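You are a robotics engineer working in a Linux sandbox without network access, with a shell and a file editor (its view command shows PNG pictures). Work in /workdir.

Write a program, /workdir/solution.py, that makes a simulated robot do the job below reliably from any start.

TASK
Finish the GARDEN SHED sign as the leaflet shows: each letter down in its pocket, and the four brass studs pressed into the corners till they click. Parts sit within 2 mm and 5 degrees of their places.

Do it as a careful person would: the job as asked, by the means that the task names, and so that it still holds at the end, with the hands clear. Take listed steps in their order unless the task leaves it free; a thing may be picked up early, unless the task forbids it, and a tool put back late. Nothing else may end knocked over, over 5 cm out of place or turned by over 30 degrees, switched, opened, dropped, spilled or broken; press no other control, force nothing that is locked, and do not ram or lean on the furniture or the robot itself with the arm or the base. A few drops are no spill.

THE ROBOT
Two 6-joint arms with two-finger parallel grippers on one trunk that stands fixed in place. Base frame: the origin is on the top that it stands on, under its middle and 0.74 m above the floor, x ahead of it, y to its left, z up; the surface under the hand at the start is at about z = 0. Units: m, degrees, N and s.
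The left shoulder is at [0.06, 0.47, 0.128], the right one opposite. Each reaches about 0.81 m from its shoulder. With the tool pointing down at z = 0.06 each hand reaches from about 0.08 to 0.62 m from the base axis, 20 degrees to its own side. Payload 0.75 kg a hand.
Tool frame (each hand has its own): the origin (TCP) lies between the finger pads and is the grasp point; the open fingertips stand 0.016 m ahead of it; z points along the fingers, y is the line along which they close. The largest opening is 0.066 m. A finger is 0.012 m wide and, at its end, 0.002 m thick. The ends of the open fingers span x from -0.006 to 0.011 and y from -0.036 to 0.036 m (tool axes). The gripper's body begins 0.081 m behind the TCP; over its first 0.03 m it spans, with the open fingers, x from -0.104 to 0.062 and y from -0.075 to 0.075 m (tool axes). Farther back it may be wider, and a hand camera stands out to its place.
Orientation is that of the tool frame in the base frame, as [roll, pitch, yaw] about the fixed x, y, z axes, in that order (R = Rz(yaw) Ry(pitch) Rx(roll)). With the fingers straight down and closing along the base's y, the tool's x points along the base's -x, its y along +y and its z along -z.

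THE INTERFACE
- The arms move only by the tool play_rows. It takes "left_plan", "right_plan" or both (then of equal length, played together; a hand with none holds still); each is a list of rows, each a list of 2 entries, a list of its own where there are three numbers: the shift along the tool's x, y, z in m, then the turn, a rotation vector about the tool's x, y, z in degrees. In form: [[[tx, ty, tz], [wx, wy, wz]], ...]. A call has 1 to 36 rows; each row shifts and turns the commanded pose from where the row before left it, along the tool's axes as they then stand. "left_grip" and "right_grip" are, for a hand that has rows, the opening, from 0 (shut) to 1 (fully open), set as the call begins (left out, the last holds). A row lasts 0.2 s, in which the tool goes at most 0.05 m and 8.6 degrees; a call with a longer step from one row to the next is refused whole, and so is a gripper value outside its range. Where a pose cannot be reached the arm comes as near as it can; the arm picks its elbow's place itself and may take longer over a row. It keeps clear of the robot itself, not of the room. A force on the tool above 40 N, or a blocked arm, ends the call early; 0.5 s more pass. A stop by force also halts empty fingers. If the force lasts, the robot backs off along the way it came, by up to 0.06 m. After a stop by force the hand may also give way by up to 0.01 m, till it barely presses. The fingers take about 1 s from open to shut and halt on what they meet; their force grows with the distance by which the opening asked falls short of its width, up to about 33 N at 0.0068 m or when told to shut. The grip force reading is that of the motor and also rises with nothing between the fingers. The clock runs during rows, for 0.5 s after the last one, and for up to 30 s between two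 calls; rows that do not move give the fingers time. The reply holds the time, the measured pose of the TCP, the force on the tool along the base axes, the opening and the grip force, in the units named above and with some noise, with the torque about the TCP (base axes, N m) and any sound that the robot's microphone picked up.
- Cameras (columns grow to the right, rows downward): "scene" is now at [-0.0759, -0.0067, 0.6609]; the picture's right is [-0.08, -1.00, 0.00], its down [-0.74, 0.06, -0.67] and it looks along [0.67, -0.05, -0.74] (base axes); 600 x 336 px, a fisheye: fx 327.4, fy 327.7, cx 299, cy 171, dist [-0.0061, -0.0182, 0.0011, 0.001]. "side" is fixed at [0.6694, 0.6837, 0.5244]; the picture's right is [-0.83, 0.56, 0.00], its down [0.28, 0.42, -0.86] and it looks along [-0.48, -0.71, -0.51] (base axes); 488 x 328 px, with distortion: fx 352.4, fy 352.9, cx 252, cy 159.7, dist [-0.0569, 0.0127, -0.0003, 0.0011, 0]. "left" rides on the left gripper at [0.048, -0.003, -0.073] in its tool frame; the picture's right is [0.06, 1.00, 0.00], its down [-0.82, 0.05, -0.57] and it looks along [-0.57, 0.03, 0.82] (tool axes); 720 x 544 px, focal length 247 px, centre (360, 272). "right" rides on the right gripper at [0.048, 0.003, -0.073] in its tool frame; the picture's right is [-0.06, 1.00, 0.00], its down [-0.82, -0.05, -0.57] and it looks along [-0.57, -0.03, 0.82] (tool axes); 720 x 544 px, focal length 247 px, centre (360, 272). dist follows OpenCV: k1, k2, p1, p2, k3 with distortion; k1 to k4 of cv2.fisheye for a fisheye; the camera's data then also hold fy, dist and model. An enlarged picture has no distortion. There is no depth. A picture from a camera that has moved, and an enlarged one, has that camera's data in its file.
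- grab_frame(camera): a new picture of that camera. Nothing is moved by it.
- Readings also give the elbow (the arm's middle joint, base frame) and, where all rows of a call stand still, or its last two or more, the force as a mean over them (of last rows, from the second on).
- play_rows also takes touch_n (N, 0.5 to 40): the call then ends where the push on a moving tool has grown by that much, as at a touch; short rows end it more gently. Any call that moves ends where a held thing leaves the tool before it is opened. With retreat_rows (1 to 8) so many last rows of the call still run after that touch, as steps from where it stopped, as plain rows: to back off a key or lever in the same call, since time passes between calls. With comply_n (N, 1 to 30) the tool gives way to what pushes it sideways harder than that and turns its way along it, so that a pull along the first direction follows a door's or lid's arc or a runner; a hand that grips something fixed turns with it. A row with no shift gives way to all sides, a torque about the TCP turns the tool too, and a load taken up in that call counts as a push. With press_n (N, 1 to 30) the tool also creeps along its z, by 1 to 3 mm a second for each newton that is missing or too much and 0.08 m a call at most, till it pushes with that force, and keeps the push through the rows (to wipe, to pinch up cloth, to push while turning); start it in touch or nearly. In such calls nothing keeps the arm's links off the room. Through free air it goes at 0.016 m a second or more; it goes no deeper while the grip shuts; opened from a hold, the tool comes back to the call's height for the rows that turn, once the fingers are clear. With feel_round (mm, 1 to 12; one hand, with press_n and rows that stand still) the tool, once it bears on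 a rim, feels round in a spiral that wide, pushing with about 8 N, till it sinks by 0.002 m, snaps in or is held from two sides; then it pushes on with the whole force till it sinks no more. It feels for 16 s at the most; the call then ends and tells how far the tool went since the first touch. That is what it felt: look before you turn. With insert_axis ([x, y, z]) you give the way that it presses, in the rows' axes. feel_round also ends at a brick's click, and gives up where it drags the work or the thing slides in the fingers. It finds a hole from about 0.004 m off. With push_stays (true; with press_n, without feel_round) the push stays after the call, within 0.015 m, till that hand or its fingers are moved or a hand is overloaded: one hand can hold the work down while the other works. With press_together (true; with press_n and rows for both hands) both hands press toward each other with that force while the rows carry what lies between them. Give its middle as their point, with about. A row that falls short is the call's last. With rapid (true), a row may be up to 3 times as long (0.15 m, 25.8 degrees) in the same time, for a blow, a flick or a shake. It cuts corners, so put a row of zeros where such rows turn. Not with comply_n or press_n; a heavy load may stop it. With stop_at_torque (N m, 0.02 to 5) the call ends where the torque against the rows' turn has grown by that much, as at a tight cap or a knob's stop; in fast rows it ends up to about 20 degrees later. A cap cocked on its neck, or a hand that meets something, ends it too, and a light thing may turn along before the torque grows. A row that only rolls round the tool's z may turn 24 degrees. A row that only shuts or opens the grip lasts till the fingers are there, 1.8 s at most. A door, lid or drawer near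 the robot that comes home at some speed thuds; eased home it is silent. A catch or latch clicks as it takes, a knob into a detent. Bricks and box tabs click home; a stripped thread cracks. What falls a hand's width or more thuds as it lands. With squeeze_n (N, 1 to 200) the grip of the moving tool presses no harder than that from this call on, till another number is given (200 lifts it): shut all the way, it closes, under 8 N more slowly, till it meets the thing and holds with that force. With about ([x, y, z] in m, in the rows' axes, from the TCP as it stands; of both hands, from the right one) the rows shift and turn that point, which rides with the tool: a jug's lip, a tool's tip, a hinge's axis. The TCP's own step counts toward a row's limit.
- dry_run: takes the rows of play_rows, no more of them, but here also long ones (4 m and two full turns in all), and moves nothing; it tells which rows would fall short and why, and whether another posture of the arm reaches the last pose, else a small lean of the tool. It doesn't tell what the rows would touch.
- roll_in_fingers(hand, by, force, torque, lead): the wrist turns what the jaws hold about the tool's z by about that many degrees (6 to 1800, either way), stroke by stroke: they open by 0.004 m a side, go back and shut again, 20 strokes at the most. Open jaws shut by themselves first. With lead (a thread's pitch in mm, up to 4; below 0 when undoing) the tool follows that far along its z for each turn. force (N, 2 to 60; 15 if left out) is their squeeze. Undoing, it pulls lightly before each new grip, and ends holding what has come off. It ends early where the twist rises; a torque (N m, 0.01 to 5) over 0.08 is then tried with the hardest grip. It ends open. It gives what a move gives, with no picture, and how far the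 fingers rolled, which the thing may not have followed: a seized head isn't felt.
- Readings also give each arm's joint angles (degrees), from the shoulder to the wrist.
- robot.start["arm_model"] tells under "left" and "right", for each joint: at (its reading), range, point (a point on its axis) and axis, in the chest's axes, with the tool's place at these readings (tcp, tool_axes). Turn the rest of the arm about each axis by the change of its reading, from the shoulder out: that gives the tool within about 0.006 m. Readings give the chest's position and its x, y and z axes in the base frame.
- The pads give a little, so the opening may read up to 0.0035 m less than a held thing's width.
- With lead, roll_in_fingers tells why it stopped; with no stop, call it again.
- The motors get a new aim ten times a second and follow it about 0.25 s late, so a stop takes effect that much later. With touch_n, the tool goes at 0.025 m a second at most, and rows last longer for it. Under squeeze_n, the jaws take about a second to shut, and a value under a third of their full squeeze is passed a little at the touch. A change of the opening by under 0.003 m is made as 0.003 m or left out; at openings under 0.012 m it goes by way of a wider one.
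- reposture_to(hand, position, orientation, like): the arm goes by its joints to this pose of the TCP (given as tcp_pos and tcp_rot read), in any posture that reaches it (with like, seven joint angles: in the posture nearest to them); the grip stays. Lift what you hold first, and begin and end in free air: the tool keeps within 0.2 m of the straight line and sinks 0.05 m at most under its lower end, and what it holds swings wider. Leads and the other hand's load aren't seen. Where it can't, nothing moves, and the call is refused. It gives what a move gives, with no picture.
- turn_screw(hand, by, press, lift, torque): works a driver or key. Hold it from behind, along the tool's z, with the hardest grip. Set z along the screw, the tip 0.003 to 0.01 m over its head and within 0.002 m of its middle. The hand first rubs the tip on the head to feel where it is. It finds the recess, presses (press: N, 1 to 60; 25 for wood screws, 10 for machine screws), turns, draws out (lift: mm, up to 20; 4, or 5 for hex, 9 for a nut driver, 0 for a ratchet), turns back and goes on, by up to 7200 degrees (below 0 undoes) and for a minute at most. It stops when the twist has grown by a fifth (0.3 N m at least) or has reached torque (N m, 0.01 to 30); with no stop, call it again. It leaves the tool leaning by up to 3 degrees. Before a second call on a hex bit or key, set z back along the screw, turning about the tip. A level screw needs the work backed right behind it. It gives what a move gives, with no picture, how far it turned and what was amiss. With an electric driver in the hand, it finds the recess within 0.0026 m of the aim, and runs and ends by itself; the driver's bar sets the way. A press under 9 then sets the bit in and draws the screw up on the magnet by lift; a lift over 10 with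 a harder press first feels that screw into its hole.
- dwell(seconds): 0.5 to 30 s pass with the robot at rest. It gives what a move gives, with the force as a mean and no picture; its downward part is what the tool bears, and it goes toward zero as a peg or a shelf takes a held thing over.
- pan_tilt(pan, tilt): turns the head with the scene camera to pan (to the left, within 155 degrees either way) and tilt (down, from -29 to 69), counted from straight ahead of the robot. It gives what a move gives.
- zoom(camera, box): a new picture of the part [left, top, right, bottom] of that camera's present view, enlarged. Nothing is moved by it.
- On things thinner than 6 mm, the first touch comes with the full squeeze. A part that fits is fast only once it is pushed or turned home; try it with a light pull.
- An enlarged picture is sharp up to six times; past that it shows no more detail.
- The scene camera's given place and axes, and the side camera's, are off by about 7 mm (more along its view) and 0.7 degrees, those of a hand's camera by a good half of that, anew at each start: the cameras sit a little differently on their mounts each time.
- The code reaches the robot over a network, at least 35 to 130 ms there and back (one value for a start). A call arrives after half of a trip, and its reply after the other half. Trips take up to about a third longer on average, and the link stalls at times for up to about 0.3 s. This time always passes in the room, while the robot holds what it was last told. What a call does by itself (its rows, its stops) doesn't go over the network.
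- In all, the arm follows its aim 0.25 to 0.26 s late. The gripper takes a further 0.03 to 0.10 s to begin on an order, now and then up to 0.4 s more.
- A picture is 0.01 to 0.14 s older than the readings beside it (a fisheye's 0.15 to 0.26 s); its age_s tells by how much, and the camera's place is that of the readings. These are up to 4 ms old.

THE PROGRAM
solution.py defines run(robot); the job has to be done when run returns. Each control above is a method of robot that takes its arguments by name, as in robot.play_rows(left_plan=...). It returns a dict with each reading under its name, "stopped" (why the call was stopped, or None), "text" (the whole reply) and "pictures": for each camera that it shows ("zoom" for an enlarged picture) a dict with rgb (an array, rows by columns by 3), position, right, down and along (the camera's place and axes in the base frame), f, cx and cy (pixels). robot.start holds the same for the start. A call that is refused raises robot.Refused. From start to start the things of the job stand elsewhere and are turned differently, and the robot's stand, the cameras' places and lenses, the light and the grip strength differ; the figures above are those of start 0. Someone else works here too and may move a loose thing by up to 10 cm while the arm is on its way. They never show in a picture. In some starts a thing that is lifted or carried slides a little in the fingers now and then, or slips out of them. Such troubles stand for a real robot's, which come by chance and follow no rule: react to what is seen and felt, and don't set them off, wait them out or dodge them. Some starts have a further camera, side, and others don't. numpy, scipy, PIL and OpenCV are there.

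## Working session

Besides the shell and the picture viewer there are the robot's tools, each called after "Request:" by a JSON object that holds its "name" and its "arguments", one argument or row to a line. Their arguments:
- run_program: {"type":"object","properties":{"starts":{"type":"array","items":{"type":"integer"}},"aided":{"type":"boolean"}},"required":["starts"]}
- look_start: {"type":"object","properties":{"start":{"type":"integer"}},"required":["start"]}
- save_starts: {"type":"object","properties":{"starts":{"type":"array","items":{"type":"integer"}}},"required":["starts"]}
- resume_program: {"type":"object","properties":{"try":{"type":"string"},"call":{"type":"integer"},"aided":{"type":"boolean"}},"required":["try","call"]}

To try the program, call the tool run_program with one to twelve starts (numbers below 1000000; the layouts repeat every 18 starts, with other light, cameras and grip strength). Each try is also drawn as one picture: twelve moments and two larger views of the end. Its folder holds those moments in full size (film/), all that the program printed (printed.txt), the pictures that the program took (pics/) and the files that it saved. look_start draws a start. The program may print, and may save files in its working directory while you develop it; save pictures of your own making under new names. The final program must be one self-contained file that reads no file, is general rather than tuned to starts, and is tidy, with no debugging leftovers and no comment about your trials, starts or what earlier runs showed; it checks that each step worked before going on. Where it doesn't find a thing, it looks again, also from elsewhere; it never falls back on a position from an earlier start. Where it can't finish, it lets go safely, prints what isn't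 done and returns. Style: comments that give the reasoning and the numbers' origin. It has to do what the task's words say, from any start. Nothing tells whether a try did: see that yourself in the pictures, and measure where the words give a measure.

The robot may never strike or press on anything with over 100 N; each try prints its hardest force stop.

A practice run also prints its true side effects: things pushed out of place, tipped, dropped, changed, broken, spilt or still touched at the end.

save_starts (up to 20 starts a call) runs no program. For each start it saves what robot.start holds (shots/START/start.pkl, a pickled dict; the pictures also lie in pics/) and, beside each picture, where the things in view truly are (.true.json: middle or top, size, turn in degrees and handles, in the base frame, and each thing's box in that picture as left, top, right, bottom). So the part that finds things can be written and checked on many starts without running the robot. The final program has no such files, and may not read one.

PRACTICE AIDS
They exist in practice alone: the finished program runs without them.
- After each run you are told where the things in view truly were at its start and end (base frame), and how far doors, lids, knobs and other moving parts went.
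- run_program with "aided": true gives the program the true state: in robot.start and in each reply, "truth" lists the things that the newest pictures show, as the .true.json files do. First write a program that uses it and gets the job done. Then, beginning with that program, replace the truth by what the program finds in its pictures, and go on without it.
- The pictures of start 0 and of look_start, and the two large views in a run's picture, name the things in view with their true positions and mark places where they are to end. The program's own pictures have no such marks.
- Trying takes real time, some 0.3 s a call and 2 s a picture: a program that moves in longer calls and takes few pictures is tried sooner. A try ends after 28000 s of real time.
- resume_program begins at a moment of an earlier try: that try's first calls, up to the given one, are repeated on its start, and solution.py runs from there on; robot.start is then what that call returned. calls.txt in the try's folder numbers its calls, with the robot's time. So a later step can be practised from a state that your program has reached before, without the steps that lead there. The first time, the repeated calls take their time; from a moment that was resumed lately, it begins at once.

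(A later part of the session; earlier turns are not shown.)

Request:
{"name": "run_program", "arguments": {
  "starts": [56,62,67,59,68,69,70,71,57,60,76,84]
}}

```text
start 56: the program ran to its end; ended at 1222 s after 786 calls; force stops 0; side effects: none; picture: runs/015_start56/film.png
truly, at the start (base frame, m): shed plaque middle [0.36, -0.101, 0.014], turned 5.0 degrees; cut g letter middle [0.497, -0.433, 0.017], turned 90.0 degrees; cut a letter middle [0.339, 0.294, 0.026], turned 176.0 degrees; cut r letter middle [0.269, 0.318, 0.022], turned -41.0 degrees; cut d letter middle [0.429, -0.291, 0.026], turned -148.0 degrees; cut e letter middle [0.261, 0.235, 0.026], turned -61.0 degrees; cut n letter middle [0.244, 0.143, 0.021], turned -43.0 degrees; cut s letter middle [0.285, -0.403, 0.026], turned -124.0 degrees; cut h letter middle [0.297, -0.238, 0.017], turned -67.0 degrees; cut e letter middle [0.466, -0.364, 0.026], turned 65.0 degrees; cut d letter middle [0.432, 0.23, 0.026], turned -104.0 degrees; brass corner stud middle [0.48, 0.19, 0.02], turned -90.0 degrees; brass corner stud middle [0.48, -0.3, 0.02], turned -90.0 degrees; brass corner stud middle [0.542, -0.263, 0.009], turned -69.0 degrees; letter board middle [0.38, 0.23, 0.009], turned -90.0 degrees; spelling board middle [0.38, -0.34, 0.009], turned -90.0 degrees
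truly, at the end (base frame, m): shed plaque middle [0.36, -0.1, 0.014], turned 5.0 degrees; cut g letter middle [0.251, -0.086, 0.029], turned 5.0 degrees; cut a letter middle [0.294, -0.082, 0.029], turned 5.0 degrees; cut r letter middle [0.337, -0.079, 0.029], turned 5.0 degrees; cut d letter middle [0.38, -0.074, 0.029], turned 5.0 degrees; cut e letter middle [0.386, -0.147, 0.029], turned 5.0 degrees; cut n letter middle [0.466, -0.067, 0.029], turned -175.0 degrees; cut s letter middle [0.3, -0.153, 0.029], turned -175.0 degrees; cut h letter middle [0.343, -0.15, 0.029], turned -175.0 degrees; cut e letter middle [0.423, -0.071, 0.029], turned 4.0 degrees; cut d letter middle [0.428, -0.143, 0.029], turned 5.0 degrees; brass corner stud middle [0.504, -0.036, 0.03], turned -162.0 degrees; brass corner stud middle [0.209, -0.061, 0.03], turned 145.0 degrees; brass corner stud middle [0.219, -0.187, 0.03], turned 175.0 degrees; brass corner stud middle [0.514, -0.162, 0.03], turned 156.0 degrees; blue t-shirt middle [0.36, -0.707, 0.011], its own corners (two of the hem, then the upper outer ends) [[0.315, -0.55, 0.009], [0.407, -0.549, 0.01], [0.46, -0.652, 0.01], [0.259, -0.652, 0.01]], the middle of its top edge [0.36, -0.524, 0.002], 29% lying open
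The sign is finished.

start 62: the program ran to its end; ended at 820 s after 574 calls; force stops 0; side effects: none; picture: runs/015_start62/film.png
truly, at the start (base frame, m): shed plaque middle [0.361, 0.026, 0.014], turned 6.0 degrees; cut g letter middle [0.274, -0.222, 0.026], turned 17.0 degrees; cut a letter middle [0.365, 0.314, 0.026], turned -155.0 degrees; cut r letter middle [0.518, 0.25, 0.018], turned 117.0 degrees; cut d letter middle [0.348, -0.244, 0.026], turned -73.0 degrees; cut e letter middle [0.48, 0.429, 0.019], turned -172.0 degrees; cut n letter middle [0.278, 0.304, 0.026], turned -40.0 degrees; cut s letter middle [0.266, -0.146, 0.017], turned 90.0 degrees; cut h letter middle [0.42, -0.306, 0.026], turned 19.0 degrees; cut e letter middle [0.338, -0.314, 0.026], turned 162.0 degrees; cut d letter middle [0.256, 0.382, 0.026], turned 73.0 degrees; brass corner stud middle [0.415, 0.246, 0.009], turned -97.0 degrees; brass corner stud middle [0.325, 0.247, 0.009], turned 98.0 degrees; brass corner stud middle [0.48, -0.2, 0.02], turned -90.0 degrees; brass corner stud middle [0.549, -0.209, 0.009], turned 116.0 degrees; letter board middle [0.38, 0.335, 0.009], turned -90.0 degrees
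truly, at the end (base frame, m): shed plaque middle [0.361, 0.026, 0.014], turned 6.0 degrees; cut g letter middle [0.252, 0.038, 0.029], turned 7.0 degrees; cut a letter middle [0.295, 0.042, 0.029], turned 6.0 degrees; cut r letter middle [0.337, 0.048, 0.029], turned 6.0 degrees; cut d letter middle [0.431, -0.014, 0.029], turned 7.0 degrees; cut e letter middle [0.423, 0.057, 0.029], turned 6.0 degrees; cut n letter middle [0.466, 0.062, 0.029], turned 7.0 degrees; cut s letter middle [0.303, -0.029, 0.029], turned 7.0 degrees; cut h letter middle [0.346, -0.024, 0.029], turned -173.0 degrees; cut e letter middle [0.388, -0.02, 0.029], turned 6.0 degrees; cut d letter middle [0.38, 0.052, 0.029], turned 6.0 degrees; brass corner stud middle [0.209, 0.061, 0.03], turned 20.0 degrees; brass corner stud middle [0.223, -0.064, 0.03], turned -35.0 degrees; brass corner stud middle [0.517, -0.031, 0.03], turned -135.0 degrees; brass corner stud middle [0.503, 0.094, 0.03], turned -22.0 degrees; blue t-shirt middle [0.36, -0.607, 0.011], its own corners (two of the hem, then the upper outer ends) [[0.314, -0.45, 0.009], [0.406, -0.45, 0.01], [0.46, -0.552, 0.01], [0.259, -0.552, 0.01]], the middle of its top edge [0.36, -0.424, 0.002], 29% lying open
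The sign is finished.

start 67: the program ran to its end; ended at 926 s after 643 calls; force stops 0; side effects: none; picture: runs/015_start67/film.png
truly, at the start (base frame, m): shed plaque middle [0.39, -0.055, 0.014], turned -90.0 degrees; cut g letter middle [0.28, -0.398, 0.026], turned 129.0 degrees; cut a letter middle [0.357, 0.33, 0.017], turned 66.0 degrees; cut r letter middle [0.474, 0.324, 0.018], turned 78.0 degrees; cut d letter middle [0.432, -0.304, 0.026], turned -124.0 degrees; cut e letter middle [0.37, 0.19, 0.026], turned -76.0 degrees; cut n letter middle [0.301, 0.183, 0.026], turned 30.0 degrees; cut s letter middle [0.521, -0.417, 0.018], turned -44.0 degrees; cut h letter middle [0.264, -0.306, 0.026], turned 7.0 degrees; cut e letter middle [0.368, -0.418, 0.026], turned -115.0 degrees; cut d letter middle [0.447, 0.173, 0.026], turned 11.0 degrees; brass corner stud middle [0.48, 0.27, 0.02], turned -90.0 degrees; brass corner stud middle [0.497, 0.101, 0.009], turned 0.0 degrees; brass corner stud middle [0.4, -0.251, 0.009], turned -145.0 degrees; brass corner stud middle [0.519, -0.28, 0.009], turned 48.0 degrees; letter board middle [0.38, 0.23, 0.009], turned -90.0 degrees
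truly, at the end (base frame, m): shed plaque middle [0.39, -0.055, 0.014], turned -90.0 degrees; cut g letter middle [0.414, 0.053, 0.029], turned -90.0 degrees; cut a letter middle [0.414, 0.01, 0.029], turned -90.0 degrees; cut r letter middle [0.414, -0.033, 0.029], turned -90.0 degrees; cut d letter middle [0.414, -0.076, 0.029], turned -90.0 degrees; cut e letter middle [0.342, -0.077, 0.029], turned -90.0 degrees; cut n letter middle [0.414, -0.162, 0.029], turned -89.0 degrees; cut s letter middle [0.342, 0.009, 0.029], turned 90.0 degrees; cut h letter middle [0.342, -0.033, 0.029], turned 90.0 degrees; cut e letter middle [0.414, -0.119, 0.029], turned -90.0 degrees; cut d letter middle [0.342, -0.119, 0.029], turned -90.0 degrees; brass corner stud middle [0.316, 0.093, 0.03], turned -134.0 degrees; brass corner stud middle [0.442, 0.093, 0.03], turned -126.0 degrees; brass corner stud middle [0.442, -0.203, 0.03], turned -67.0 degrees; brass corner stud middle [0.316, -0.203, 0.03], turned 97.0 degrees; blue t-shirt middle [0.36, -0.707, 0.011], its own corners (two of the hem, then the upper outer ends) [[0.315, -0.55, 0.009], [0.407, -0.549, 0.01], [0.46, -0.652, 0.01], [0.259, -0.652, 0.01]], the middle of its top edge [0.36, -0.524, 0.002], 29% lying open
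Trying again: the G is not where it was
The sign is finished.

start 59: the program ran to its end; ended at 727 s after 541 calls; force stops 0; side effects: none; picture: runs/015_start59/film.png
truly, at the start (base frame, m): shed plaque middle [0.336, -0.068, 0.014], turned 17.0 degrees; cut g letter middle [0.363, -0.264, 0.026], turned -25.0 degrees; cut a letter middle [0.384, 0.296, 0.026], turned -30.0 degrees; cut r letter middle [0.276, 0.302, 0.026], turned 16.0 degrees; cut d letter middle [0.433, -0.284, 0.026], turned -132.0 degrees; cut e letter middle [0.368, 0.19, 0.026], turned -77.0 degrees; cut n letter middle [0.262, 0.213, 0.026], turned 148.0 degrees; cut s letter middle [0.298, -0.281, 0.026], turned 95.0 degrees; cut h letter middle [0.37, -0.38, 0.026], turned -79.0 degrees; cut e letter middle [0.273, -0.351, 0.026], turned -62.0 degrees; cut d letter middle [0.43, 0.182, 0.026], turned 6.0 degrees; brass corner stud middle [0.48, 0.267, 0.02], turned -91.0 degrees; brass corner stud middle [0.358, 0.09, 0.008], turned -132.0 degrees; brass corner stud middle [0.438, -0.478, 0.008], turned 5.0 degrees; brass corner stud middle [0.48, -0.38, 0.02], turned -90.0 degrees; letter board middle [0.379, 0.23, 0.009], turned -91.0 degrees
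truly, at the end (base frame, m): shed plaque middle [0.336, -0.068, 0.014], turned 17.0 degrees; cut g letter middle [0.227, -0.075, 0.029], turned 17.0 degrees; cut a letter middle [0.268, -0.063, 0.029], turned 17.0 degrees; cut r letter middle [0.309, -0.051, 0.029], turned 17.0 degrees; cut d letter middle [0.35, -0.038, 0.029], turned 17.0 degrees; cut e letter middle [0.37, -0.108, 0.029], turned 17.0 degrees; cut n letter middle [0.433, -0.014, 0.029], turned 16.0 degrees; cut s letter middle [0.288, -0.132, 0.029], turned 16.0 degrees; cut h letter middle [0.329, -0.12, 0.029], turned -163.0 degrees; cut e letter middle [0.391, -0.026, 0.029], turned 17.0 degrees; cut d letter middle [0.412, -0.096, 0.029], turned 16.0 degrees; brass corner stud middle [0.499, -0.097, 0.03], turned 125.0 degrees; brass corner stud middle [0.463, 0.024, 0.03], turned 109.0 degrees; brass corner stud middle [0.18, -0.06, 0.03], turned -104.0 degrees; brass corner stud middle [0.215, -0.181, 0.03], turned 6.0 degrees; blue t-shirt middle [0.36, -0.707, 0.011], its own corners (two of the hem, then the upper outer ends) [[0.314, -0.55, 0.009], [0.406, -0.55, 0.01], [0.46, -0.652, 0.01], [0.259, -0.652, 0.01]], the middle of its top edge [0.36, -0.524, 0.002], 29% lying open
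The sign is finished.

start 68: the program ran to its end; ended at 950 s after 652 calls; force stops 0; side effects: none; picture: runs/015_start68/film.png
truly, at the start (base frame, m): shed plaque middle [0.357, -0.094, 0.014], turned 171.0 degrees; cut g letter middle [0.341, -0.274, 0.026], turned -59.0 degrees; cut a letter middle [0.407, 0.227, 0.026], turned 103.0 degrees; cut r letter middle [0.295, 0.312, 0.026], turned 65.0 degrees; cut d letter middle [0.443, -0.304, 0.026], turned -16.0 degrees; cut e letter middle [0.369, 0.157, 0.026], turned -89.0 degrees; cut n letter middle [0.269, 0.169, 0.026], turned -43.0 degrees; cut s letter middle [0.273, -0.251, 0.022], turned 39.0 degrees; cut h letter middle [0.382, -0.415, 0.026], turned -130.0 degrees; cut e letter middle [0.29, -0.38, 0.026], turned -94.0 degrees; cut d letter middle [0.458, 0.289, 0.026], turned -109.0 degrees; brass corner stud middle [0.549, 0.232, 0.009], turned 17.0 degrees; brass corner stud middle [0.485, 0.193, 0.02], turned -90.0 degrees; brass corner stud middle [0.518, -0.251, 0.009], turned -75.0 degrees; brass corner stud middle [0.405, -0.25, 0.009], turned -121.0 degrees; letter board middle [0.385, 0.234, 0.009], turned -90.0 degrees
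truly, at the end (base frame, m): shed plaque middle [0.357, -0.094, 0.014], turned 171.0 degrees; cut g letter middle [0.459, -0.135, 0.029], turned 171.0 degrees; cut a letter middle [0.417, -0.128, 0.029], turned 171.0 degrees; cut r letter middle [0.374, -0.121, 0.029], turned 172.0 degrees; cut d letter middle [0.332, -0.115, 0.029], turned 171.0 degrees; cut e letter middle [0.343, -0.044, 0.029], turned 171.0 degrees; cut n letter middle [0.247, -0.101, 0.029], turned 171.0 degrees; cut s letter middle [0.428, -0.057, 0.029], turned -9.0 degrees; cut h letter middle [0.386, -0.05, 0.029], turned 171.0 degrees; cut e letter middle [0.29, -0.108, 0.029], turned 171.0 degrees; cut d letter middle [0.3, -0.037, 0.029], turned 171.0 degrees; brass corner stud middle [0.514, -0.044, 0.03], turned -58.0 degrees; brass corner stud middle [0.495, -0.168, 0.03], turned -94.0 degrees; brass corner stud middle [0.202, -0.123, 0.03], turned 95.0 degrees; brass corner stud middle [0.222, 0.001, 0.03], turned 2.0 degrees; blue t-shirt middle [0.36, -0.707, 0.011], its own corners (two of the hem, then the upper outer ends) [[0.315, -0.55, 0.009], [0.407, -0.549, 0.01], [0.46, -0.652, 0.01], [0.259, -0.652, 0.01]], the middle of its top edge [0.36, -0.524, 0.002], 29% lying open
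The sign is finished.

start 69: the program ran to its end; ended at 945 s after 668 calls; force stops 0; side effects: none; picture: runs/015_start69/film.png
truly, at the start (base frame, m): shed plaque middle [0.309, 0.037, 0.014], turned -25.0 degrees; cut g letter middle [0.365, -0.2, 0.026], turned -82.0 degrees; cut a letter middle [0.319, 0.367, 0.026], turned -87.0 degrees; cut r letter middle [0.226, 0.332, 0.017], turned -104.0 degrees; cut d letter middle [0.432, -0.24, 0.026], turned -96.0 degrees; cut e letter middle [0.388, 0.364, 0.026], turned 146.0 degrees; cut n letter middle [0.276, 0.254, 0.026], turned -77.0 degrees; cut s letter middle [0.509, -0.148, 0.018], turned 88.0 degrees; cut h letter middle [0.418, -0.31, 0.026], turned -158.0 degrees; cut e letter middle [0.296, -0.314, 0.026], turned 67.0 degrees; cut d letter middle [0.446, 0.296, 0.026], turned -20.0 degrees; brass corner stud middle [0.441, 0.421, 0.008], turned -131.0 degrees; brass corner stud middle [0.542, 0.322, 0.009], turned 165.0 degrees; brass corner stud middle [0.48, -0.2, 0.02], turned -90.0 degrees; blue t-shirt middle [0.36, -0.607, 0.011], its own corners (two of the hem, then the upper outer ends) [[0.314, -0.45, 0.009], [0.406, -0.45, 0.01], [0.46, -0.552, 0.01], [0.259, -0.552, 0.01]], the middle of its top edge [0.36, -0.424, 0.002], 29% lying open; letter board middle [0.38, 0.33, 0.009], turned -90.0 degrees
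truly, at the end (base frame, m): shed plaque middle [0.309, 0.037, 0.014], turned -25.0 degrees; cut g letter middle [0.221, 0.104, 0.029], turned -25.0 degrees; cut a letter middle [0.26, 0.086, 0.029], turned -24.0 degrees; cut r letter middle [0.299, 0.068, 0.029], turned -25.0 degrees; cut d letter middle [0.348, -0.033, 0.029], turned -24.0 degrees; cut e letter middle [0.378, 0.032, 0.029], turned -24.0 degrees; cut n letter middle [0.416, 0.014, 0.029], turned -24.0 degrees; cut s letter middle [0.23, 0.021, 0.029], turned 155.0 degrees; cut h letter middle [0.27, 0.002, 0.029], turned -25.0 degrees; cut e letter middle [0.309, -0.015, 0.029], turned -25.0 degrees; cut d letter middle [0.338, 0.05, 0.029], turned -25.0 degrees; brass corner stud middle [0.143, 0.032, 0.03], turned 18.0 degrees; brass corner stud middle [0.196, 0.146, 0.03], turned -108.0 degrees; brass corner stud middle [0.413, -0.092, 0.03], turned -78.0 degrees; brass corner stud middle [0.465, 0.023, 0.03], turned 57.0 degrees; blue t-shirt middle [0.36, -0.607, 0.011], its own corners (two of the hem, then the upper outer ends) [[0.314, -0.45, 0.009], [0.406, -0.45, 0.01], [0.46, -0.552, 0.01], [0.259, -0.552, 0.01]], the middle of its top edge [0.36, -0.424, 0.002], 29% lying open
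The sign is finished.

start 70: the program ran to its end; ended at 2839 s after 2073 calls; force stops 11, the hardest at 53 N; side effects: none; picture: runs/015_start70/film.png
truly, at the start (base frame, m): shed plaque middle [0.315, -0.083, 0.014], turned 175.0 degrees; cut g letter middle [0.355, -0.236, 0.017], turned -168.0 degrees; cut a letter middle [0.333, 0.322, 0.018], turned 84.0 degrees; cut r letter middle [0.227, 0.25, 0.017], turned -43.0 degrees; cut d letter middle [0.434, -0.339, 0.026], turned -96.0 degrees; cut e letter middle [0.367, 0.245, 0.026], turned -5.0 degrees; cut n letter middle [0.367, 0.18, 0.026], turned 106.0 degrees; cut s letter middle [0.268, -0.279, 0.026], turned 56.0 degrees; cut h letter middle [0.47, -0.28, 0.026], turned 101.0 degrees; cut e letter middle [0.273, -0.351, 0.026], turned 128.0 degrees; cut d letter middle [0.444, 0.27, 0.026], turned 26.0 degrees; brass corner stud middle [0.542, 0.24, 0.009], turned 16.0 degrees; brass corner stud middle [0.478, 0.102, 0.009], turned -172.0 degrees; brass corner stud middle [0.345, -0.475, 0.008], turned -29.0 degrees; letter board middle [0.38, 0.23, 0.009], turned -90.0 degrees; spelling board middle [0.382, -0.338, 0.009], turned -90.0 degrees
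truly, at the end (base frame, m): shed plaque middle [0.314, -0.084, 0.014], turned 176.0 degrees; cut g letter middle [0.42, -0.116, 0.029], turned 176.0 degrees; cut a letter middle [0.377, -0.113, 0.029], turned 176.0 degrees; cut r letter middle [0.334, -0.109, 0.029], turned 176.0 degrees; cut d letter middle [0.291, -0.106, 0.029], turned 175.0 degrees; cut e letter middle [0.297, -0.034, 0.029], turned 176.0 degrees; cut n letter middle [0.206, -0.099, 0.029], turned 176.0 degrees; cut s letter middle [0.382, -0.041, 0.029], turned 176.0 degrees; cut h letter middle [0.34, -0.038, 0.029], turned 176.0 degrees; cut e letter middle [0.248, -0.103, 0.029], turned 176.0 degrees; cut d letter middle [0.254, -0.031, 0.029], turned 176.0 degrees; brass corner stud middle [0.468, -0.022, 0.03], turned -33.0 degrees; brass corner stud middle [0.163, -0.124, 0.03], turned -22.0 degrees; brass corner stud middle [0.173, 0.001, 0.03], turned -9.0 degrees; brass corner stud middle [0.458, -0.147, 0.03], turned -110.0 degrees; blue t-shirt middle [0.36, -0.707, 0.011], its own corners (two of the hem, then the upper outer ends) [[0.315, -0.55, 0.009], [0.407, -0.549, 0.01], [0.46, -0.652, 0.01], [0.259, -0.652, 0.01]], the middle of its top edge [0.36, -0.524, 0.002], 29% lying open
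Trying again: the R is not where it was
Trying again: the left arm was stopped: stopped in row 4 (left hand): the force on the tool passed its limit at 42 N (the readings are from after the stop); the commanded pose is now the measured one
Trying again: the left wrist would have to turn past its end
Trying again: the left arm was stopped: stopped in row 1 (left hand): the force on the tool passed its limit at 53 N (the readings are from after the stop); the commanded pose is now the measured one
Trying again: the E is not where it was
Trying again: the E did not stay in its place
Trying again: the right arm was stopped: stopped in row 4 (right hand): the force on the tool passed its limit at 40 N (the readings are from after the stop); the commanded pose is now the measured one
Trying again: the right arm was stopped: stopped in row 4 (right hand): the force on the tool passed its limit at 40 N (the readings are from after the stop); the commanded pose is now the measured one
Trying again: the right arm was stopped: stopped in row 1 (right hand): the force on the tool passed its limit at 51 N (the readings are from after the stop); the commanded pose is now the measured one
Trying again: the plaque is not where it was
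Trying again: the right arm was stopped: stopped in row 6 (right hand): the force on the tool passed its limit at 47 N (the readings are from after the stop); the commanded pose is now the measured one
Trying again: the right arm was stopped: stopped in row 1 (right hand): the force on the tool passed its limit at 49 N (the readings are from after the stop); the commanded pose is now the measured one
Trying again: the right arm was stopped: stopped in row 4 (right hand): the force on the tool passed its limit at 49 N (the readings are from after the stop); the commanded pose is now the measured one
Trying again: the right arm was stopped: stopped in row 5 (right hand): the force on the tool passed its limit at 45 N (the readings are from after the stop); the commanded pose is now the measured one
Trying again: the right arm was stopped: stopped in row 4 (right hand): the force on the tool passed its limit at 40 N (the readings are from after the stop); the commanded pose is now the measured one
Trying again: the right arm was stopped: stopped in row 3 (right hand): the force on the tool passed its limit at 40 N (the readings are from after the stop); the commanded pose is now the measured one
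Not done: E (place 5) is not in

start 71: the program ran to its end; ended at 881 s after 602 calls; force stops 0; side effects: none; picture: runs/015_start71/film.png
truly, at the start (base frame, m): shed plaque middle [0.325, -0.09, 0.014], turned -178.0 degrees; cut g letter middle [0.379, -0.345, 0.026], turned -71.0 degrees; cut a letter middle [0.31, 0.264, 0.026], turned -46.0 degrees; cut r letter middle [0.223, 0.309, 0.017], turned -98.0 degrees; cut d letter middle [0.52, -0.261, 0.019], turned 101.0 degrees; cut e letter middle [0.384, 0.167, 0.026], turned 58.0 degrees; cut n letter middle [0.266, 0.197, 0.026], turned 108.0 degrees; cut s letter middle [0.238, -0.298, 0.018], turned -67.0 degrees; cut h letter middle [0.434, -0.411, 0.026], turned -12.0 degrees; cut e letter middle [0.285, -0.393, 0.026], turned -6.0 degrees; cut d letter middle [0.432, 0.255, 0.026], turned 33.0 degrees; brass corner stud middle [0.513, 0.141, 0.009], turned 29.0 degrees; brass corner stud middle [0.57, 0.285, 0.008], turned 146.0 degrees; brass corner stud middle [0.451, -0.226, 0.009], turned -116.0 degrees; brass corner stud middle [0.48, -0.38, 0.02], turned -90.0 degrees; letter board middle [0.38, 0.23, 0.009], turned -90.0 degrees
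truly, at the end (base frame, m): shed plaque middle [0.325, -0.09, 0.014], turned -179.0 degrees; cut g letter middle [0.433, -0.111, 0.029], turned -179.0 degrees; cut a letter middle [0.39, -0.112, 0.029], turned -179.0 degrees; cut r letter middle [0.347, -0.113, 0.029], turned -178.0 degrees; cut d letter middle [0.305, -0.114, 0.029], turned -178.0 degrees; cut e letter middle [0.302, -0.042, 0.029], turned -179.0 degrees; cut n letter middle [0.218, -0.117, 0.029], turned -178.0 degrees; cut s letter middle [0.388, -0.04, 0.029], turned 1.0 degrees; cut h letter middle [0.345, -0.042, 0.029], turned -179.0 degrees; cut e letter middle [0.262, -0.115, 0.029], turned -178.0 degrees; cut d letter middle [0.26, -0.044, 0.029], turned -178.0 degrees; brass corner stud middle [0.175, -0.02, 0.03], turned -8.0 degrees; brass corner stud middle [0.179, -0.146, 0.03], turned -159.0 degrees; brass corner stud middle [0.471, -0.012, 0.03], turned -116.0 degrees; brass corner stud middle [0.474, -0.138, 0.03], turned 129.0 degrees; blue t-shirt middle [0.36, -0.707, 0.011], its own corners (two of the hem, then the upper outer ends) [[0.315, -0.55, 0.009], [0.407, -0.549, 0.01], [0.46, -0.652, 0.01], [0.259, -0.652, 0.01]], the middle of its top edge [0.36, -0.524, 0.002], 29% lying open
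The sign is finished.

start 57: the program ran to its end; ended at 1021 s after 666 calls; force stops 0; side effects: none; picture: runs/015_start57/film.png
truly, at the start (base frame, m): shed plaque middle [0.422, 0.004, 0.014], turned -85.0 degrees; cut g letter middle [0.343, -0.213, 0.026], turned 104.0 degrees; cut a letter middle [0.366, 0.356, 0.026], turned -135.0 degrees; cut r letter middle [0.288, 0.372, 0.02], turned -177.0 degrees; cut d letter middle [0.346, -0.315, 0.026], turned -172.0 degrees; cut e letter middle [0.299, 0.304, 0.026], turned -173.0 degrees; cut n letter middle [0.301, 0.236, 0.026], turned 91.0 degrees; cut s letter middle [0.255, -0.228, 0.026], turned -53.0 degrees; cut h letter middle [0.413, -0.234, 0.026], turned -101.0 degrees; cut e letter middle [0.283, -0.334, 0.026], turned -92.0 degrees; cut d letter middle [0.462, 0.27, 0.026], turned 133.0 degrees; brass corner stud middle [0.48, 0.32, 0.02], turned -90.0 degrees; brass corner stud middle [0.558, 0.288, 0.009], turned 89.0 degrees; brass corner stud middle [0.467, -0.173, 0.009], turned 67.0 degrees; brass corner stud middle [0.355, -0.403, 0.009], turned -95.0 degrees; letter board middle [0.38, 0.28, 0.009], turned -90.0 degrees
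truly, at the end (base frame, m): shed plaque middle [0.422, 0.004, 0.014], turned -85.0 degrees; cut g letter middle [0.436, 0.113, 0.029], turned -84.0 degrees; cut a letter middle [0.44, 0.07, 0.029], turned -84.0 degrees; cut r letter middle [0.444, 0.028, 0.029], turned -84.0 degrees; cut d letter middle [0.448, -0.015, 0.029], turned -85.0 degrees; cut e letter middle [0.377, -0.022, 0.029], turned -85.0 degrees; cut n letter middle [0.456, -0.101, 0.029], turned -84.0 degrees; cut s letter middle [0.368, 0.064, 0.029], turned 95.0 degrees; cut h letter middle [0.372, 0.021, 0.029], turned 96.0 degrees; cut e letter middle [0.452, -0.058, 0.029], turned -85.0 degrees; cut d letter middle [0.38, -0.065, 0.029], turned -85.0 degrees; brass corner stud middle [0.334, 0.144, 0.03], turned -13.0 degrees; brass corner stud middle [0.46, 0.156, 0.03], turned -94.0 degrees; brass corner stud middle [0.488, -0.138, 0.03], turned 95.0 degrees; brass corner stud middle [0.363, -0.15, 0.03], turned -114.0 degrees; blue t-shirt middle [0.36, -0.657, 0.011], its own corners (two of the hem, then the upper outer ends) [[0.314, -0.5, 0.009], [0.406, -0.5, 0.01], [0.46, -0.602, 0.01], [0.259, -0.602, 0.01]], the middle of its top edge [0.36, -0.474, 0.002], 29% lying open
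Trying again: the R is not where it was
The sign is finished.

start 60: the program ran to its end; ended at 891 s after 643 calls; force stops 0; side effects: none; picture: runs/015_start60/film.png
truly, at the start (base frame, m): shed plaque middle [0.41, -0.06, 0.014], turned -90.0 degrees; cut g letter middle [0.367, -0.272, 0.026], turned -150.0 degrees; cut a letter middle [0.428, 0.263, 0.026], turned 21.0 degrees; cut r letter middle [0.237, 0.3, 0.018], turned 161.0 degrees; cut d letter middle [0.444, -0.418, 0.026], turned -171.0 degrees; cut e letter middle [0.372, 0.157, 0.026], turned -129.0 degrees; cut n letter middle [0.367, 0.266, 0.026], turned 91.0 degrees; cut s letter middle [0.272, -0.259, 0.026], turned -17.0 degrees; cut h letter middle [0.381, -0.378, 0.026], turned -81.0 degrees; cut e letter middle [0.295, -0.425, 0.022], turned 17.0 degrees; cut d letter middle [0.507, 0.231, 0.026], turned -91.0 degrees; brass corner stud middle [0.472, 0.118, 0.009], turned 46.0 degrees; brass corner stud middle [0.493, -0.302, 0.02], turned -92.0 degrees; brass corner stud middle [0.433, -0.251, 0.008], turned -78.0 degrees; letter board middle [0.38, 0.23, 0.009], turned -90.0 degrees; spelling board middle [0.392, -0.339, 0.009], turned -92.0 degrees
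truly, at the end (base frame, m): shed plaque middle [0.41, -0.06, 0.014], turned -90.0 degrees; cut g letter middle [0.433, 0.048, 0.029], turned -90.0 degrees; cut a letter middle [0.434, 0.005, 0.029], turned -90.0 degrees; cut r letter middle [0.434, -0.038, 0.029], turned -90.0 degrees; cut d letter middle [0.434, -0.081, 0.029], turned -89.0 degrees; cut e letter middle [0.363, -0.082, 0.029], turned -90.0 degrees; cut n letter middle [0.435, -0.167, 0.029], turned 90.0 degrees; cut s letter middle [0.362, 0.005, 0.029], turned -90.0 degrees; cut h letter middle [0.362, -0.038, 0.029], turned 90.0 degrees; cut e letter middle [0.434, -0.124, 0.029], turned -90.0 degrees; cut d letter middle [0.363, -0.125, 0.029], turned -89.0 degrees; brass corner stud middle [0.335, 0.088, 0.03], turned -7.0 degrees; brass corner stud middle [0.461, 0.089, 0.03], turned -175.0 degrees; brass corner stud middle [0.337, -0.208, 0.03], turned -53.0 degrees; brass corner stud middle [0.463, -0.207, 0.03], turned -80.0 degrees; blue t-shirt middle [0.36, -0.707, 0.011], its own corners (two of the hem, then the upper outer ends) [[0.315, -0.55, 0.009], [0.407, -0.549, 0.01], [0.46, -0.652, 0.01], [0.259, -0.652, 0.01]], the middle of its top edge [0.36, -0.524, 0.002], 29% lying open
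The sign is finished.

start 76: the program ran to its end; ended at 988 s after 745 calls; force stops 0; side effects: none; picture: runs/015_start76/film.png
truly, at the start (base frame, m): shed plaque middle [0.354, -0.016, 0.014], turned -169.0 degrees; cut g letter middle [0.389, -0.397, 0.017], turned -51.0 degrees; cut a letter middle [0.348, 0.343, 0.026], turned -97.0 degrees; cut r letter middle [0.266, 0.351, 0.026], turned 41.0 degrees; cut d letter middle [0.43, -0.188, 0.017], turned -99.0 degrees; cut e letter middle [0.36, 0.264, 0.026], turned -71.0 degrees; cut n letter middle [0.248, 0.282, 0.026], turned -99.0 degrees; cut s letter middle [0.273, -0.198, 0.02], turned 140.0 degrees; cut h letter middle [0.433, -0.282, 0.026], turned 5.0 degrees; cut e letter middle [0.29, -0.33, 0.026], turned -94.0 degrees; cut d letter middle [0.419, 0.309, 0.026], turned -99.0 degrees; brass corner stud middle [0.463, 0.353, 0.02], turned -85.0 degrees; brass corner stud middle [0.47, 0.274, 0.02], turned -85.0 degrees; brass corner stud middle [0.556, -0.356, 0.009], turned -124.0 degrees; brass corner stud middle [0.48, -0.33, 0.02], turned -90.0 degrees; letter board middle [0.367, 0.304, 0.009], turned -85.0 degrees
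truly, at the end (base frame, m): shed plaque middle [0.354, -0.016, 0.014], turned -169.0 degrees; cut g letter middle [0.465, -0.019, 0.029], turned -169.0 degrees; cut a letter middle [0.422, -0.027, 0.029], turned -169.0 degrees; cut r letter middle [0.38, -0.035, 0.029], turned -169.0 degrees; cut d letter middle [0.282, 0.019, 0.029], turned -169.0 degrees; cut e letter middle [0.324, 0.027, 0.029], turned -169.0 degrees; cut n letter middle [0.253, -0.059, 0.029], turned 11.0 degrees; cut s letter middle [0.408, 0.044, 0.029], turned 11.0 degrees; cut h letter middle [0.366, 0.036, 0.029], turned -169.0 degrees; cut e letter middle [0.295, -0.052, 0.029], turned -169.0 degrees; cut d letter middle [0.338, -0.044, 0.029], turned -169.0 degrees; brass corner stud middle [0.486, 0.085, 0.03], turned 115.0 degrees; brass corner stud middle [0.195, 0.029, 0.03], turned -35.0 degrees; brass corner stud middle [0.509, -0.039, 0.03], turned 127.0 degrees; brass corner stud middle [0.219, -0.095, 0.03], turned -171.0 degrees; blue t-shirt middle [0.36, -0.657, 0.011], its own corners (two of the hem, then the upper outer ends) [[0.314, -0.5, 0.009], [0.406, -0.5, 0.01], [0.46, -0.602, 0.01], [0.259, -0.602, 0.01]], the middle of its top edge [0.36, -0.474, 0.002], 29% lying open
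Trying again: the left arm was stopped: stopped in row 7 (left hand): the held thing left the tool; the commanded pose is now the measured one
The sign is finished.

start 84: the program ran to its end; ended at 897 s after 643 calls; force stops 0; side effects: none; picture: runs/015_start84/film.png
truly, at the start (base frame, m): shed plaque middle [0.336, -0.091, 0.014], turned 173.0 degrees; cut g letter middle [0.355, -0.236, 0.017], turned 145.0 degrees; cut a letter middle [0.393, 0.307, 0.026], turned -141.0 degrees; cut r letter middle [0.283, 0.299, 0.026], turned 162.0 degrees; cut d letter middle [0.432, -0.34, 0.026], turned -96.0 degrees; cut e letter middle [0.425, 0.185, 0.026], turned 124.0 degrees; cut n letter middle [0.276, 0.197, 0.026], turned -35.0 degrees; cut s letter middle [0.262, -0.28, 0.026], turned 52.0 degrees; cut h letter middle [0.299, -0.406, 0.026], turned -131.0 degrees; cut e letter middle [0.372, -0.31, 0.026], turned 1.0 degrees; cut d letter middle [0.471, 0.259, 0.026], turned 6.0 degrees; brass corner stud middle [0.487, 0.358, 0.009], turned -1.0 degrees; brass corner stud middle [0.285, 0.14, 0.009], turned 39.0 degrees; brass corner stud middle [0.48, -0.3, 0.02], turned -90.0 degrees; brass corner stud middle [0.542, -0.406, 0.009], turned -29.0 degrees; letter board middle [0.38, 0.23, 0.009], turned -90.0 degrees
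truly, at the end (base frame, m): shed plaque middle [0.336, -0.091, 0.014], turned 173.0 degrees; cut g letter middle [0.44, -0.128, 0.029], turned 173.0 degrees; cut a letter middle [0.397, -0.123, 0.029], turned 173.0 degrees; cut r letter middle [0.355, -0.117, 0.029], turned 173.0 degrees; cut d letter middle [0.312, -0.112, 0.029], turned 173.0 degrees; cut e letter middle [0.321, -0.041, 0.029], turned 173.0 degrees; cut n letter middle [0.226, -0.102, 0.029], turned 173.0 degrees; cut s letter middle [0.406, -0.051, 0.029], turned 173.0 degrees; cut h letter middle [0.363, -0.046, 0.029], turned 173.0 degrees; cut e letter middle [0.269, -0.108, 0.029], turned 173.0 degrees; cut d letter middle [0.277, -0.036, 0.029], turned 173.0 degrees; brass corner stud middle [0.477, -0.16, 0.03], turned 76.0 degrees; brass corner stud middle [0.198, 0.0, 0.03], turned -84.0 degrees; brass corner stud middle [0.183, -0.125, 0.03], turned -26.0 degrees; brass corner stud middle [0.492, -0.035, 0.03], turned -171.0 degrees; blue t-shirt middle [0.36, -0.707, 0.011], its own corners (two of the hem, then the upper outer ends) [[0.315, -0.55, 0.009], [0.407, -0.549, 0.01], [0.46, -0.652, 0.01], [0.259, -0.652, 0.01]], the middle of its top edge [0.36, -0.524, 0.002], 29% lying open
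Trying again: the right arm was stopped: stopped in row 11 (right hand): the held thing left the tool; the commanded pose is now the measured one
The sign is finished.
```

```bash
cd /workdir; python tools/sum.py 015 | cut -c1-420 | grep -v "^      c.*stopped in row"
```

```text
015_start56 1221s real 1601 F17 phantoms 1 lA>.. rG>. lR29>..... rN39>. rD>. rE>. rH89v rH>.. rS>. lEv rE>.. lDv rD>... lo>.P ro>..P lo90v ro48v ro180v lo90v ro48>.P ro180v lo90v ro47>.P  
015_start57 1021s real 1368 F17 phantoms 0 lA>. rGv lG>. lR31 lR>.. lNv rN>.. rD>. rE>. rH>.. rS>. lE>. lDv rD>. lo>.P lo90v lo48>.P ro180v ro90v ro48>.P ro180v ro90v ro48>.P LOW v43:R0.11 v127:D0.68
      c124 v43 Trying again: the R is not where it was
015_start59 726s real 1091 F17 phantoms 0 lA>. rG>. lR>. lN>. rD>. rE>. rH>.. rS>. lE>. lD>.. ro48>.(proud 1.1)P lo48>.P ro>.P lov ro>.P  
015_start60 891s real 1260 F16 phantoms 0 lA>. rG>... lR45>. lNv rN>. rD>. rE31>. rH>..... rS>. lE>. lD>. ro48>..P ro>.P lo180v lo90v lo48>.P lo180v lo90v lo48>.P  
015_start62 820s real 1147 F16 phantoms 0 lA>. rG>. lR43>.. lN>.... lD>. lE29>. rH>. rS40>. rE>. rD>. lo>.P lo>.P ro>.P ro180v ro90v lo48>.(proud 1.8)P  
015_start67 926s real 1324 F18 phantoms 0 lA90v lA>.. rG rG>... lR44>.. lNv rN>... rD>.... rE>. rH>. rS47>.. lE>. lD>... ro>.P ro>.P lo>..P lo90v lo48>.P LOW v39:G0.07 v144:D0.67 v146:D0.65 v148:D0.63
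      c108 v39 Trying again: the G is not where it was
015_start68 949s real 1339 F16 phantoms 0 lAv rA>. rG>. lRv rR>. lN>........ rD>. rE>.. rH>.. rS36>. lE>. lD>. ro>.P ro>.P lov ro>.P lo179v lo90v ro48>.P  
015_start69 945s real 1337 F33 phantoms 0 lA>... rG>.. lR89v rR91v lR>. lN>... lD>. lE>. rH>. rS46>.. rE>... rD>. lo48>.P ro>.P lo180v lo90v lo48>..P ro180v ro90v lo48>.P  
015_start70 2838s real 3889 F39 phantoms 7 lA47v rA>. rG89v rG>.. lR90v rR11 rR>. lN>...... rD>. rE>.p! lE>....vv rE rE>.. rE>.v rEv rE>.vv rHv rH>. rS>. rE>... lD>... ro48>.P lo90v ro48>.P rD7>.. rD7>.. rE3>. rD>.p! rD3>..p! lo180v lo90v ro48>.(proud 1.3)P rD2>.p!p! rE20>.vvp! rE>.vvp! rE>.v rE>.vp! rE>.. ro180v lo90v ro48>.P LOW v57:R0.58 v131:E0.39 v138:E0.26 v141:E0.67 v142:E0.65 v147:E0.54 v149:E0.53 v175:E0.09
      c179 v57 Trying again: the R is not where it was
      c422 v129 ! None stops so far: 1, the hardest at 42 N
      c423 v129 ! None stops so far: 1, the hardest at 42 N
      c429 v130 ! None stops so far: 1, the hardest at 42 N
      c430 v131 Trying again: the left wrist would have to turn past its end
      c431 v131 ! None stops so far: 1, the hardest at 42 N
      c432 v131 ! None stops so far: 1, the hardest at 42 N
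      c438 v132 ! None stops so far: 1, the hardest at 42 N
      c440 v133 ! None stops so far: 1, the hardest at 42 N
      c441 v133 ! None stops so far: 1, the hardest at 42 N
015_start71 881s real 1238 F19 phantoms 0 lA>. rG>.. lR90v rR>. lN>. rD30v rD>. rE>. rH>. rS27>.... lE>. lD>... lo>.P lo48>.P ro>.P ro179v ro90v ro48>.P  
015_start76 987s real 1430 F16 phantoms 2 lA>. rG91v rG>... lR>. lN>..... lD>. rE>..... rH>. rS34>... lE>..... rD90v lD>. ro>.(proud 1.3)P lo lo>.P lo>.P ro90v ro48>.(proud 2.1)P LOW v24:A0.65
015_start84 897s real 1252 F18 phantoms 0 lAv rA>. rG89v rG>. lRv rR>. lN>... rD>.. rE>. rH>. rS>. lE>... lD>. lo>.P ro>.P lo90v ro48>.P ro180v ro90v ro48>.P  
```

```bash
cd /workdir && grep -v "refit\|move\|plaque \[\|grip\|bear" runs/015_start70/trace.txt | cut -c1-210 | sed -n 18,75p
```

```text
  79    154 v28    taken w 32.8 vs plan [-0.16 -0.08 -0.79 -0.59 -0.3  -0.24]
  79    154 v28  INSERT right A 1 lean 1 q [ 48.  30.  82.   2.  69. 139.]
  93    169 v34    IN proud -0.4 snapped False
  99    176 v35  SURVEY [318.8 -74.8 27.0 t0 az0 h176] filled 1 new:  gone: [] real 205
  99    176 v35    route G [359.4 -227.7 17.1 t89 az99 h122] cost 3.06 right 46 lean 22
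  99    176 v35  TAKE right G [359.4 -227.7 17.1 t89 az99 h122] q [ 47.  23. 100. -16.  73. -48.] room [12.21]
 106    189 v37    taken w 44.9 vs plan [ 0.06 -0.05 -1.22 -0.04  1.5   0.03]
 106    189 v37  PUT right G [100.0 0.0 17.8 t40 az168 h168] lean 29 q [  72.   30.   90.   33.   67. -114.]
 116    213 v39  STUDY G [100.0 0.0 17.8 t40 az168 h168] -> G[110.0 -3.6 9.0 t0 az0 h167]
 116    213 v39    route G [110.0 -3.6 9.0 t0 az0 h167] cost 0.12 right 46 lean 0
 116    213 v39  TAKE right G [110.0 -3.6 9.0 t0 az0 h167] q [83. 28. 89.  1. 63. 93.] room [9.51]
 125    230 v41    taken w 44.9 vs plan [-0.59 -0.09 -0.94  0.2  -0.08  0.22]
 125    230 v41  INSERT right G 0 lean 0 q [44. 35. 73.  1. 73. 45.]
 146    250 v49    IN proud -0.1 snapped False
 152    255 v50  SURVEY [318.8 -74.8 27.0 t0 az0 h176] filled 1 new: A?[381.7 -104.2 28.0 t2 az111 h175] gone: [] real 291
 154    260 v51  STUDY A [381.7 -104.2 28.0 t2 az111 h175] -> A[380.5 -104.2 27.9 t2 az4 h176]
 160    265 v52  SURVEY [318.8 -74.8 27.0 t0 az0 h176] filled 2 new:  gone: [] real 304
 160    265 v52    route R [229.1 257.7 17.0 t90 az-169 h34] cost 5.29 left 46 lean 15
 160    265 v52  TAKE left R [229.1 257.7 17.0 t90 az-169 h34] q [-66.  -2. 139.  23.  40.  84.] room [1.26]
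 167    280 v54    taken w 44.9 vs plan [ 0.6  -0.11 -0.12 -0.16  0.21 -0.35]
 167    280 v54  PUT left R [100.0 0.0 17.8 t40 az180 h0] lean 35 q [-74.  39.  79. -33.  76. 116.]
 177    302 v56  STUDY R [100.0 0.0 17.8 t40 az180 h0] -> R[108.9 0.7 12.5 t11 az-177 h-1]
 177    302 v56    route R [108.9 0.7 12.5 t11 az-177 h-1] cost 0.45 right 46 lean 4
 177    302 v56  TAKE right R [108.9 0.7 12.5 t11 az-177 h-1] q [83. 28. 88.  6. 63. 79.] room [11.02]
 179    304 v57  PRINT Trying again: the R is not where it was
 187    312 v58  SURVEY [318.8 -74.8 27.0 t0 az0 h176] filled 2 new: R[107.1 -0.0 9.0 t0 az0 h-1] gone: [] real 354
 187    312 v58    route R [107.1 -0.0 9.0 t0 az0 h-1] cost 0.59 right 34 lean 0
 187    312 v58  TAKE right R [107.1 -0.0 9.0 t0 az0 h-1] q [84. 31. 85.  1. 65. -9.] room [9.54]
 194    324 v60    taken w 32.8 vs plan [-0.16 -0.06 -2.35 -0.29 -0.34 -0.05]
 194    324 v60  INSERT right R 2 lean 0 q [ 51.  24.  92.   2.  64. 142.]
 210    342 v66    IN proud -0.6 snapped False
 216    349 v67  SURVEY [318.9 -74.7 27.0 t0 az0 h176] filled 3 new:  gone: [] real 399
 216    349 v67    route N [369.7 189.0 26.0 t0 az0 h107] cost 0.30 left 34 lean 15
 216    349 v67  TAKE left N [369.7 189.0 26.0 t0 az0 h107] q [-38.  25.  92. -12.  71. 126.] room [9.48]
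 223    363 v69    taken w 32.8 vs plan [-0.33  0.05 -0.26 -0.3   0.6  -0.16]
 223    363 v69  INSERT left N 5 lean 16 q [-74.  42.  62.  -5.  61.  19.]
 260    402 v80      held changed [ 0.22  0.04 -0.24 -0.37  3.01 -0.04]
 269    409 v85    IN proud -0.6 snapped False
 275    415 v86  SURVEY [318.9 -74.7 27.0 t0 az0 h176] filled 3 new: N?[210.7 -91.0 27.5 t1 az115 h175] gone: [] real 490
 277    419 v87  STUDY N [210.7 -91.0 27.5 t1 az115 h175] -> N[210.2 -90.4 28.4 t1 az-170 h176]
 283    424 v88  SURVEY [318.9 -74.7 27.0 t0 az0 h176] filled 4 new:  gone: [] real 501
 283    424 v88    route D [446.7 279.7 26.0 t0 az0 h27] cost 1.19 left 34 lean 22
 283    424 v88    route D [439.5 -330.0 25.9 t0 az0 h-96] cost 0.09 right 46 lean 0
 283    424 v88  TAKE right D [439.5 -330.0 25.9 t0 az0 h-96] q [ 19.  17. 104.   2.  60. -68.] room [9.41]
 290    436 v90    taken w 44.9 vs plan [-0.05 -0.1   0.19 -0.14 -1.28 -0.29]
 290    436 v90  INSERT right D 3 lean 1 q [56. 23. 94.  2. 65. 57.]
 304    451 v96    IN proud 0.0 snapped False
 310    456 v97  SURVEY [318.9 -74.8 27.0 t0 az0 h176] filled 5 new:  gone: [] real 545
 310    456 v97    route E [369.4 254.1 26.1 t0 az0 h-5] cost 1.16 left 46 lean 22
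 310    456 v97    route E [278.6 -342.6 26.0 t0 az0 h129] cost 0.22 right 46 lean 0
 310    456 v97  TAKE right E [278.6 -342.6 26.0 t0 az0 h129] q [ 28.  -8. 138.   1.  51.  75.] room [9.5]
 317    468 v99    taken w 44.9 vs plan [-0.25 -0.09  0.27  0.53 -0.35  0.08]
 317    468 v99  INSERT right E 4 lean 1 q [ 62.  19. 101.   2.  61.  62.]
 331    481 v105   IN proud -0.4 snapped False
 337    486 v106 SURVEY [318.9 -74.8 27.0 t0 az0 h176] filled 4 new: D?[253.0 -94.3 49.5 t59 az-4 h-84] D?[298.3 -98.4 24.6 t2 az130 h175] gone: [] real 586
 339    491 v107 STUDY D [298.3 -98.4 24.6 t2 az130 h175] -> D[294.3 -97.4 29.0 t7 az-11 h176]
 341    497 v108 STUDY D [253.0 -94.3 49.5 t59 az-4 h-84] -> E[252.2 -93.0 28.4 t0 az-113 h176]
 341    497 v108 PRESS right 3 lean 0 q [ 59.  20.  96.   2.  65. -94.]
```

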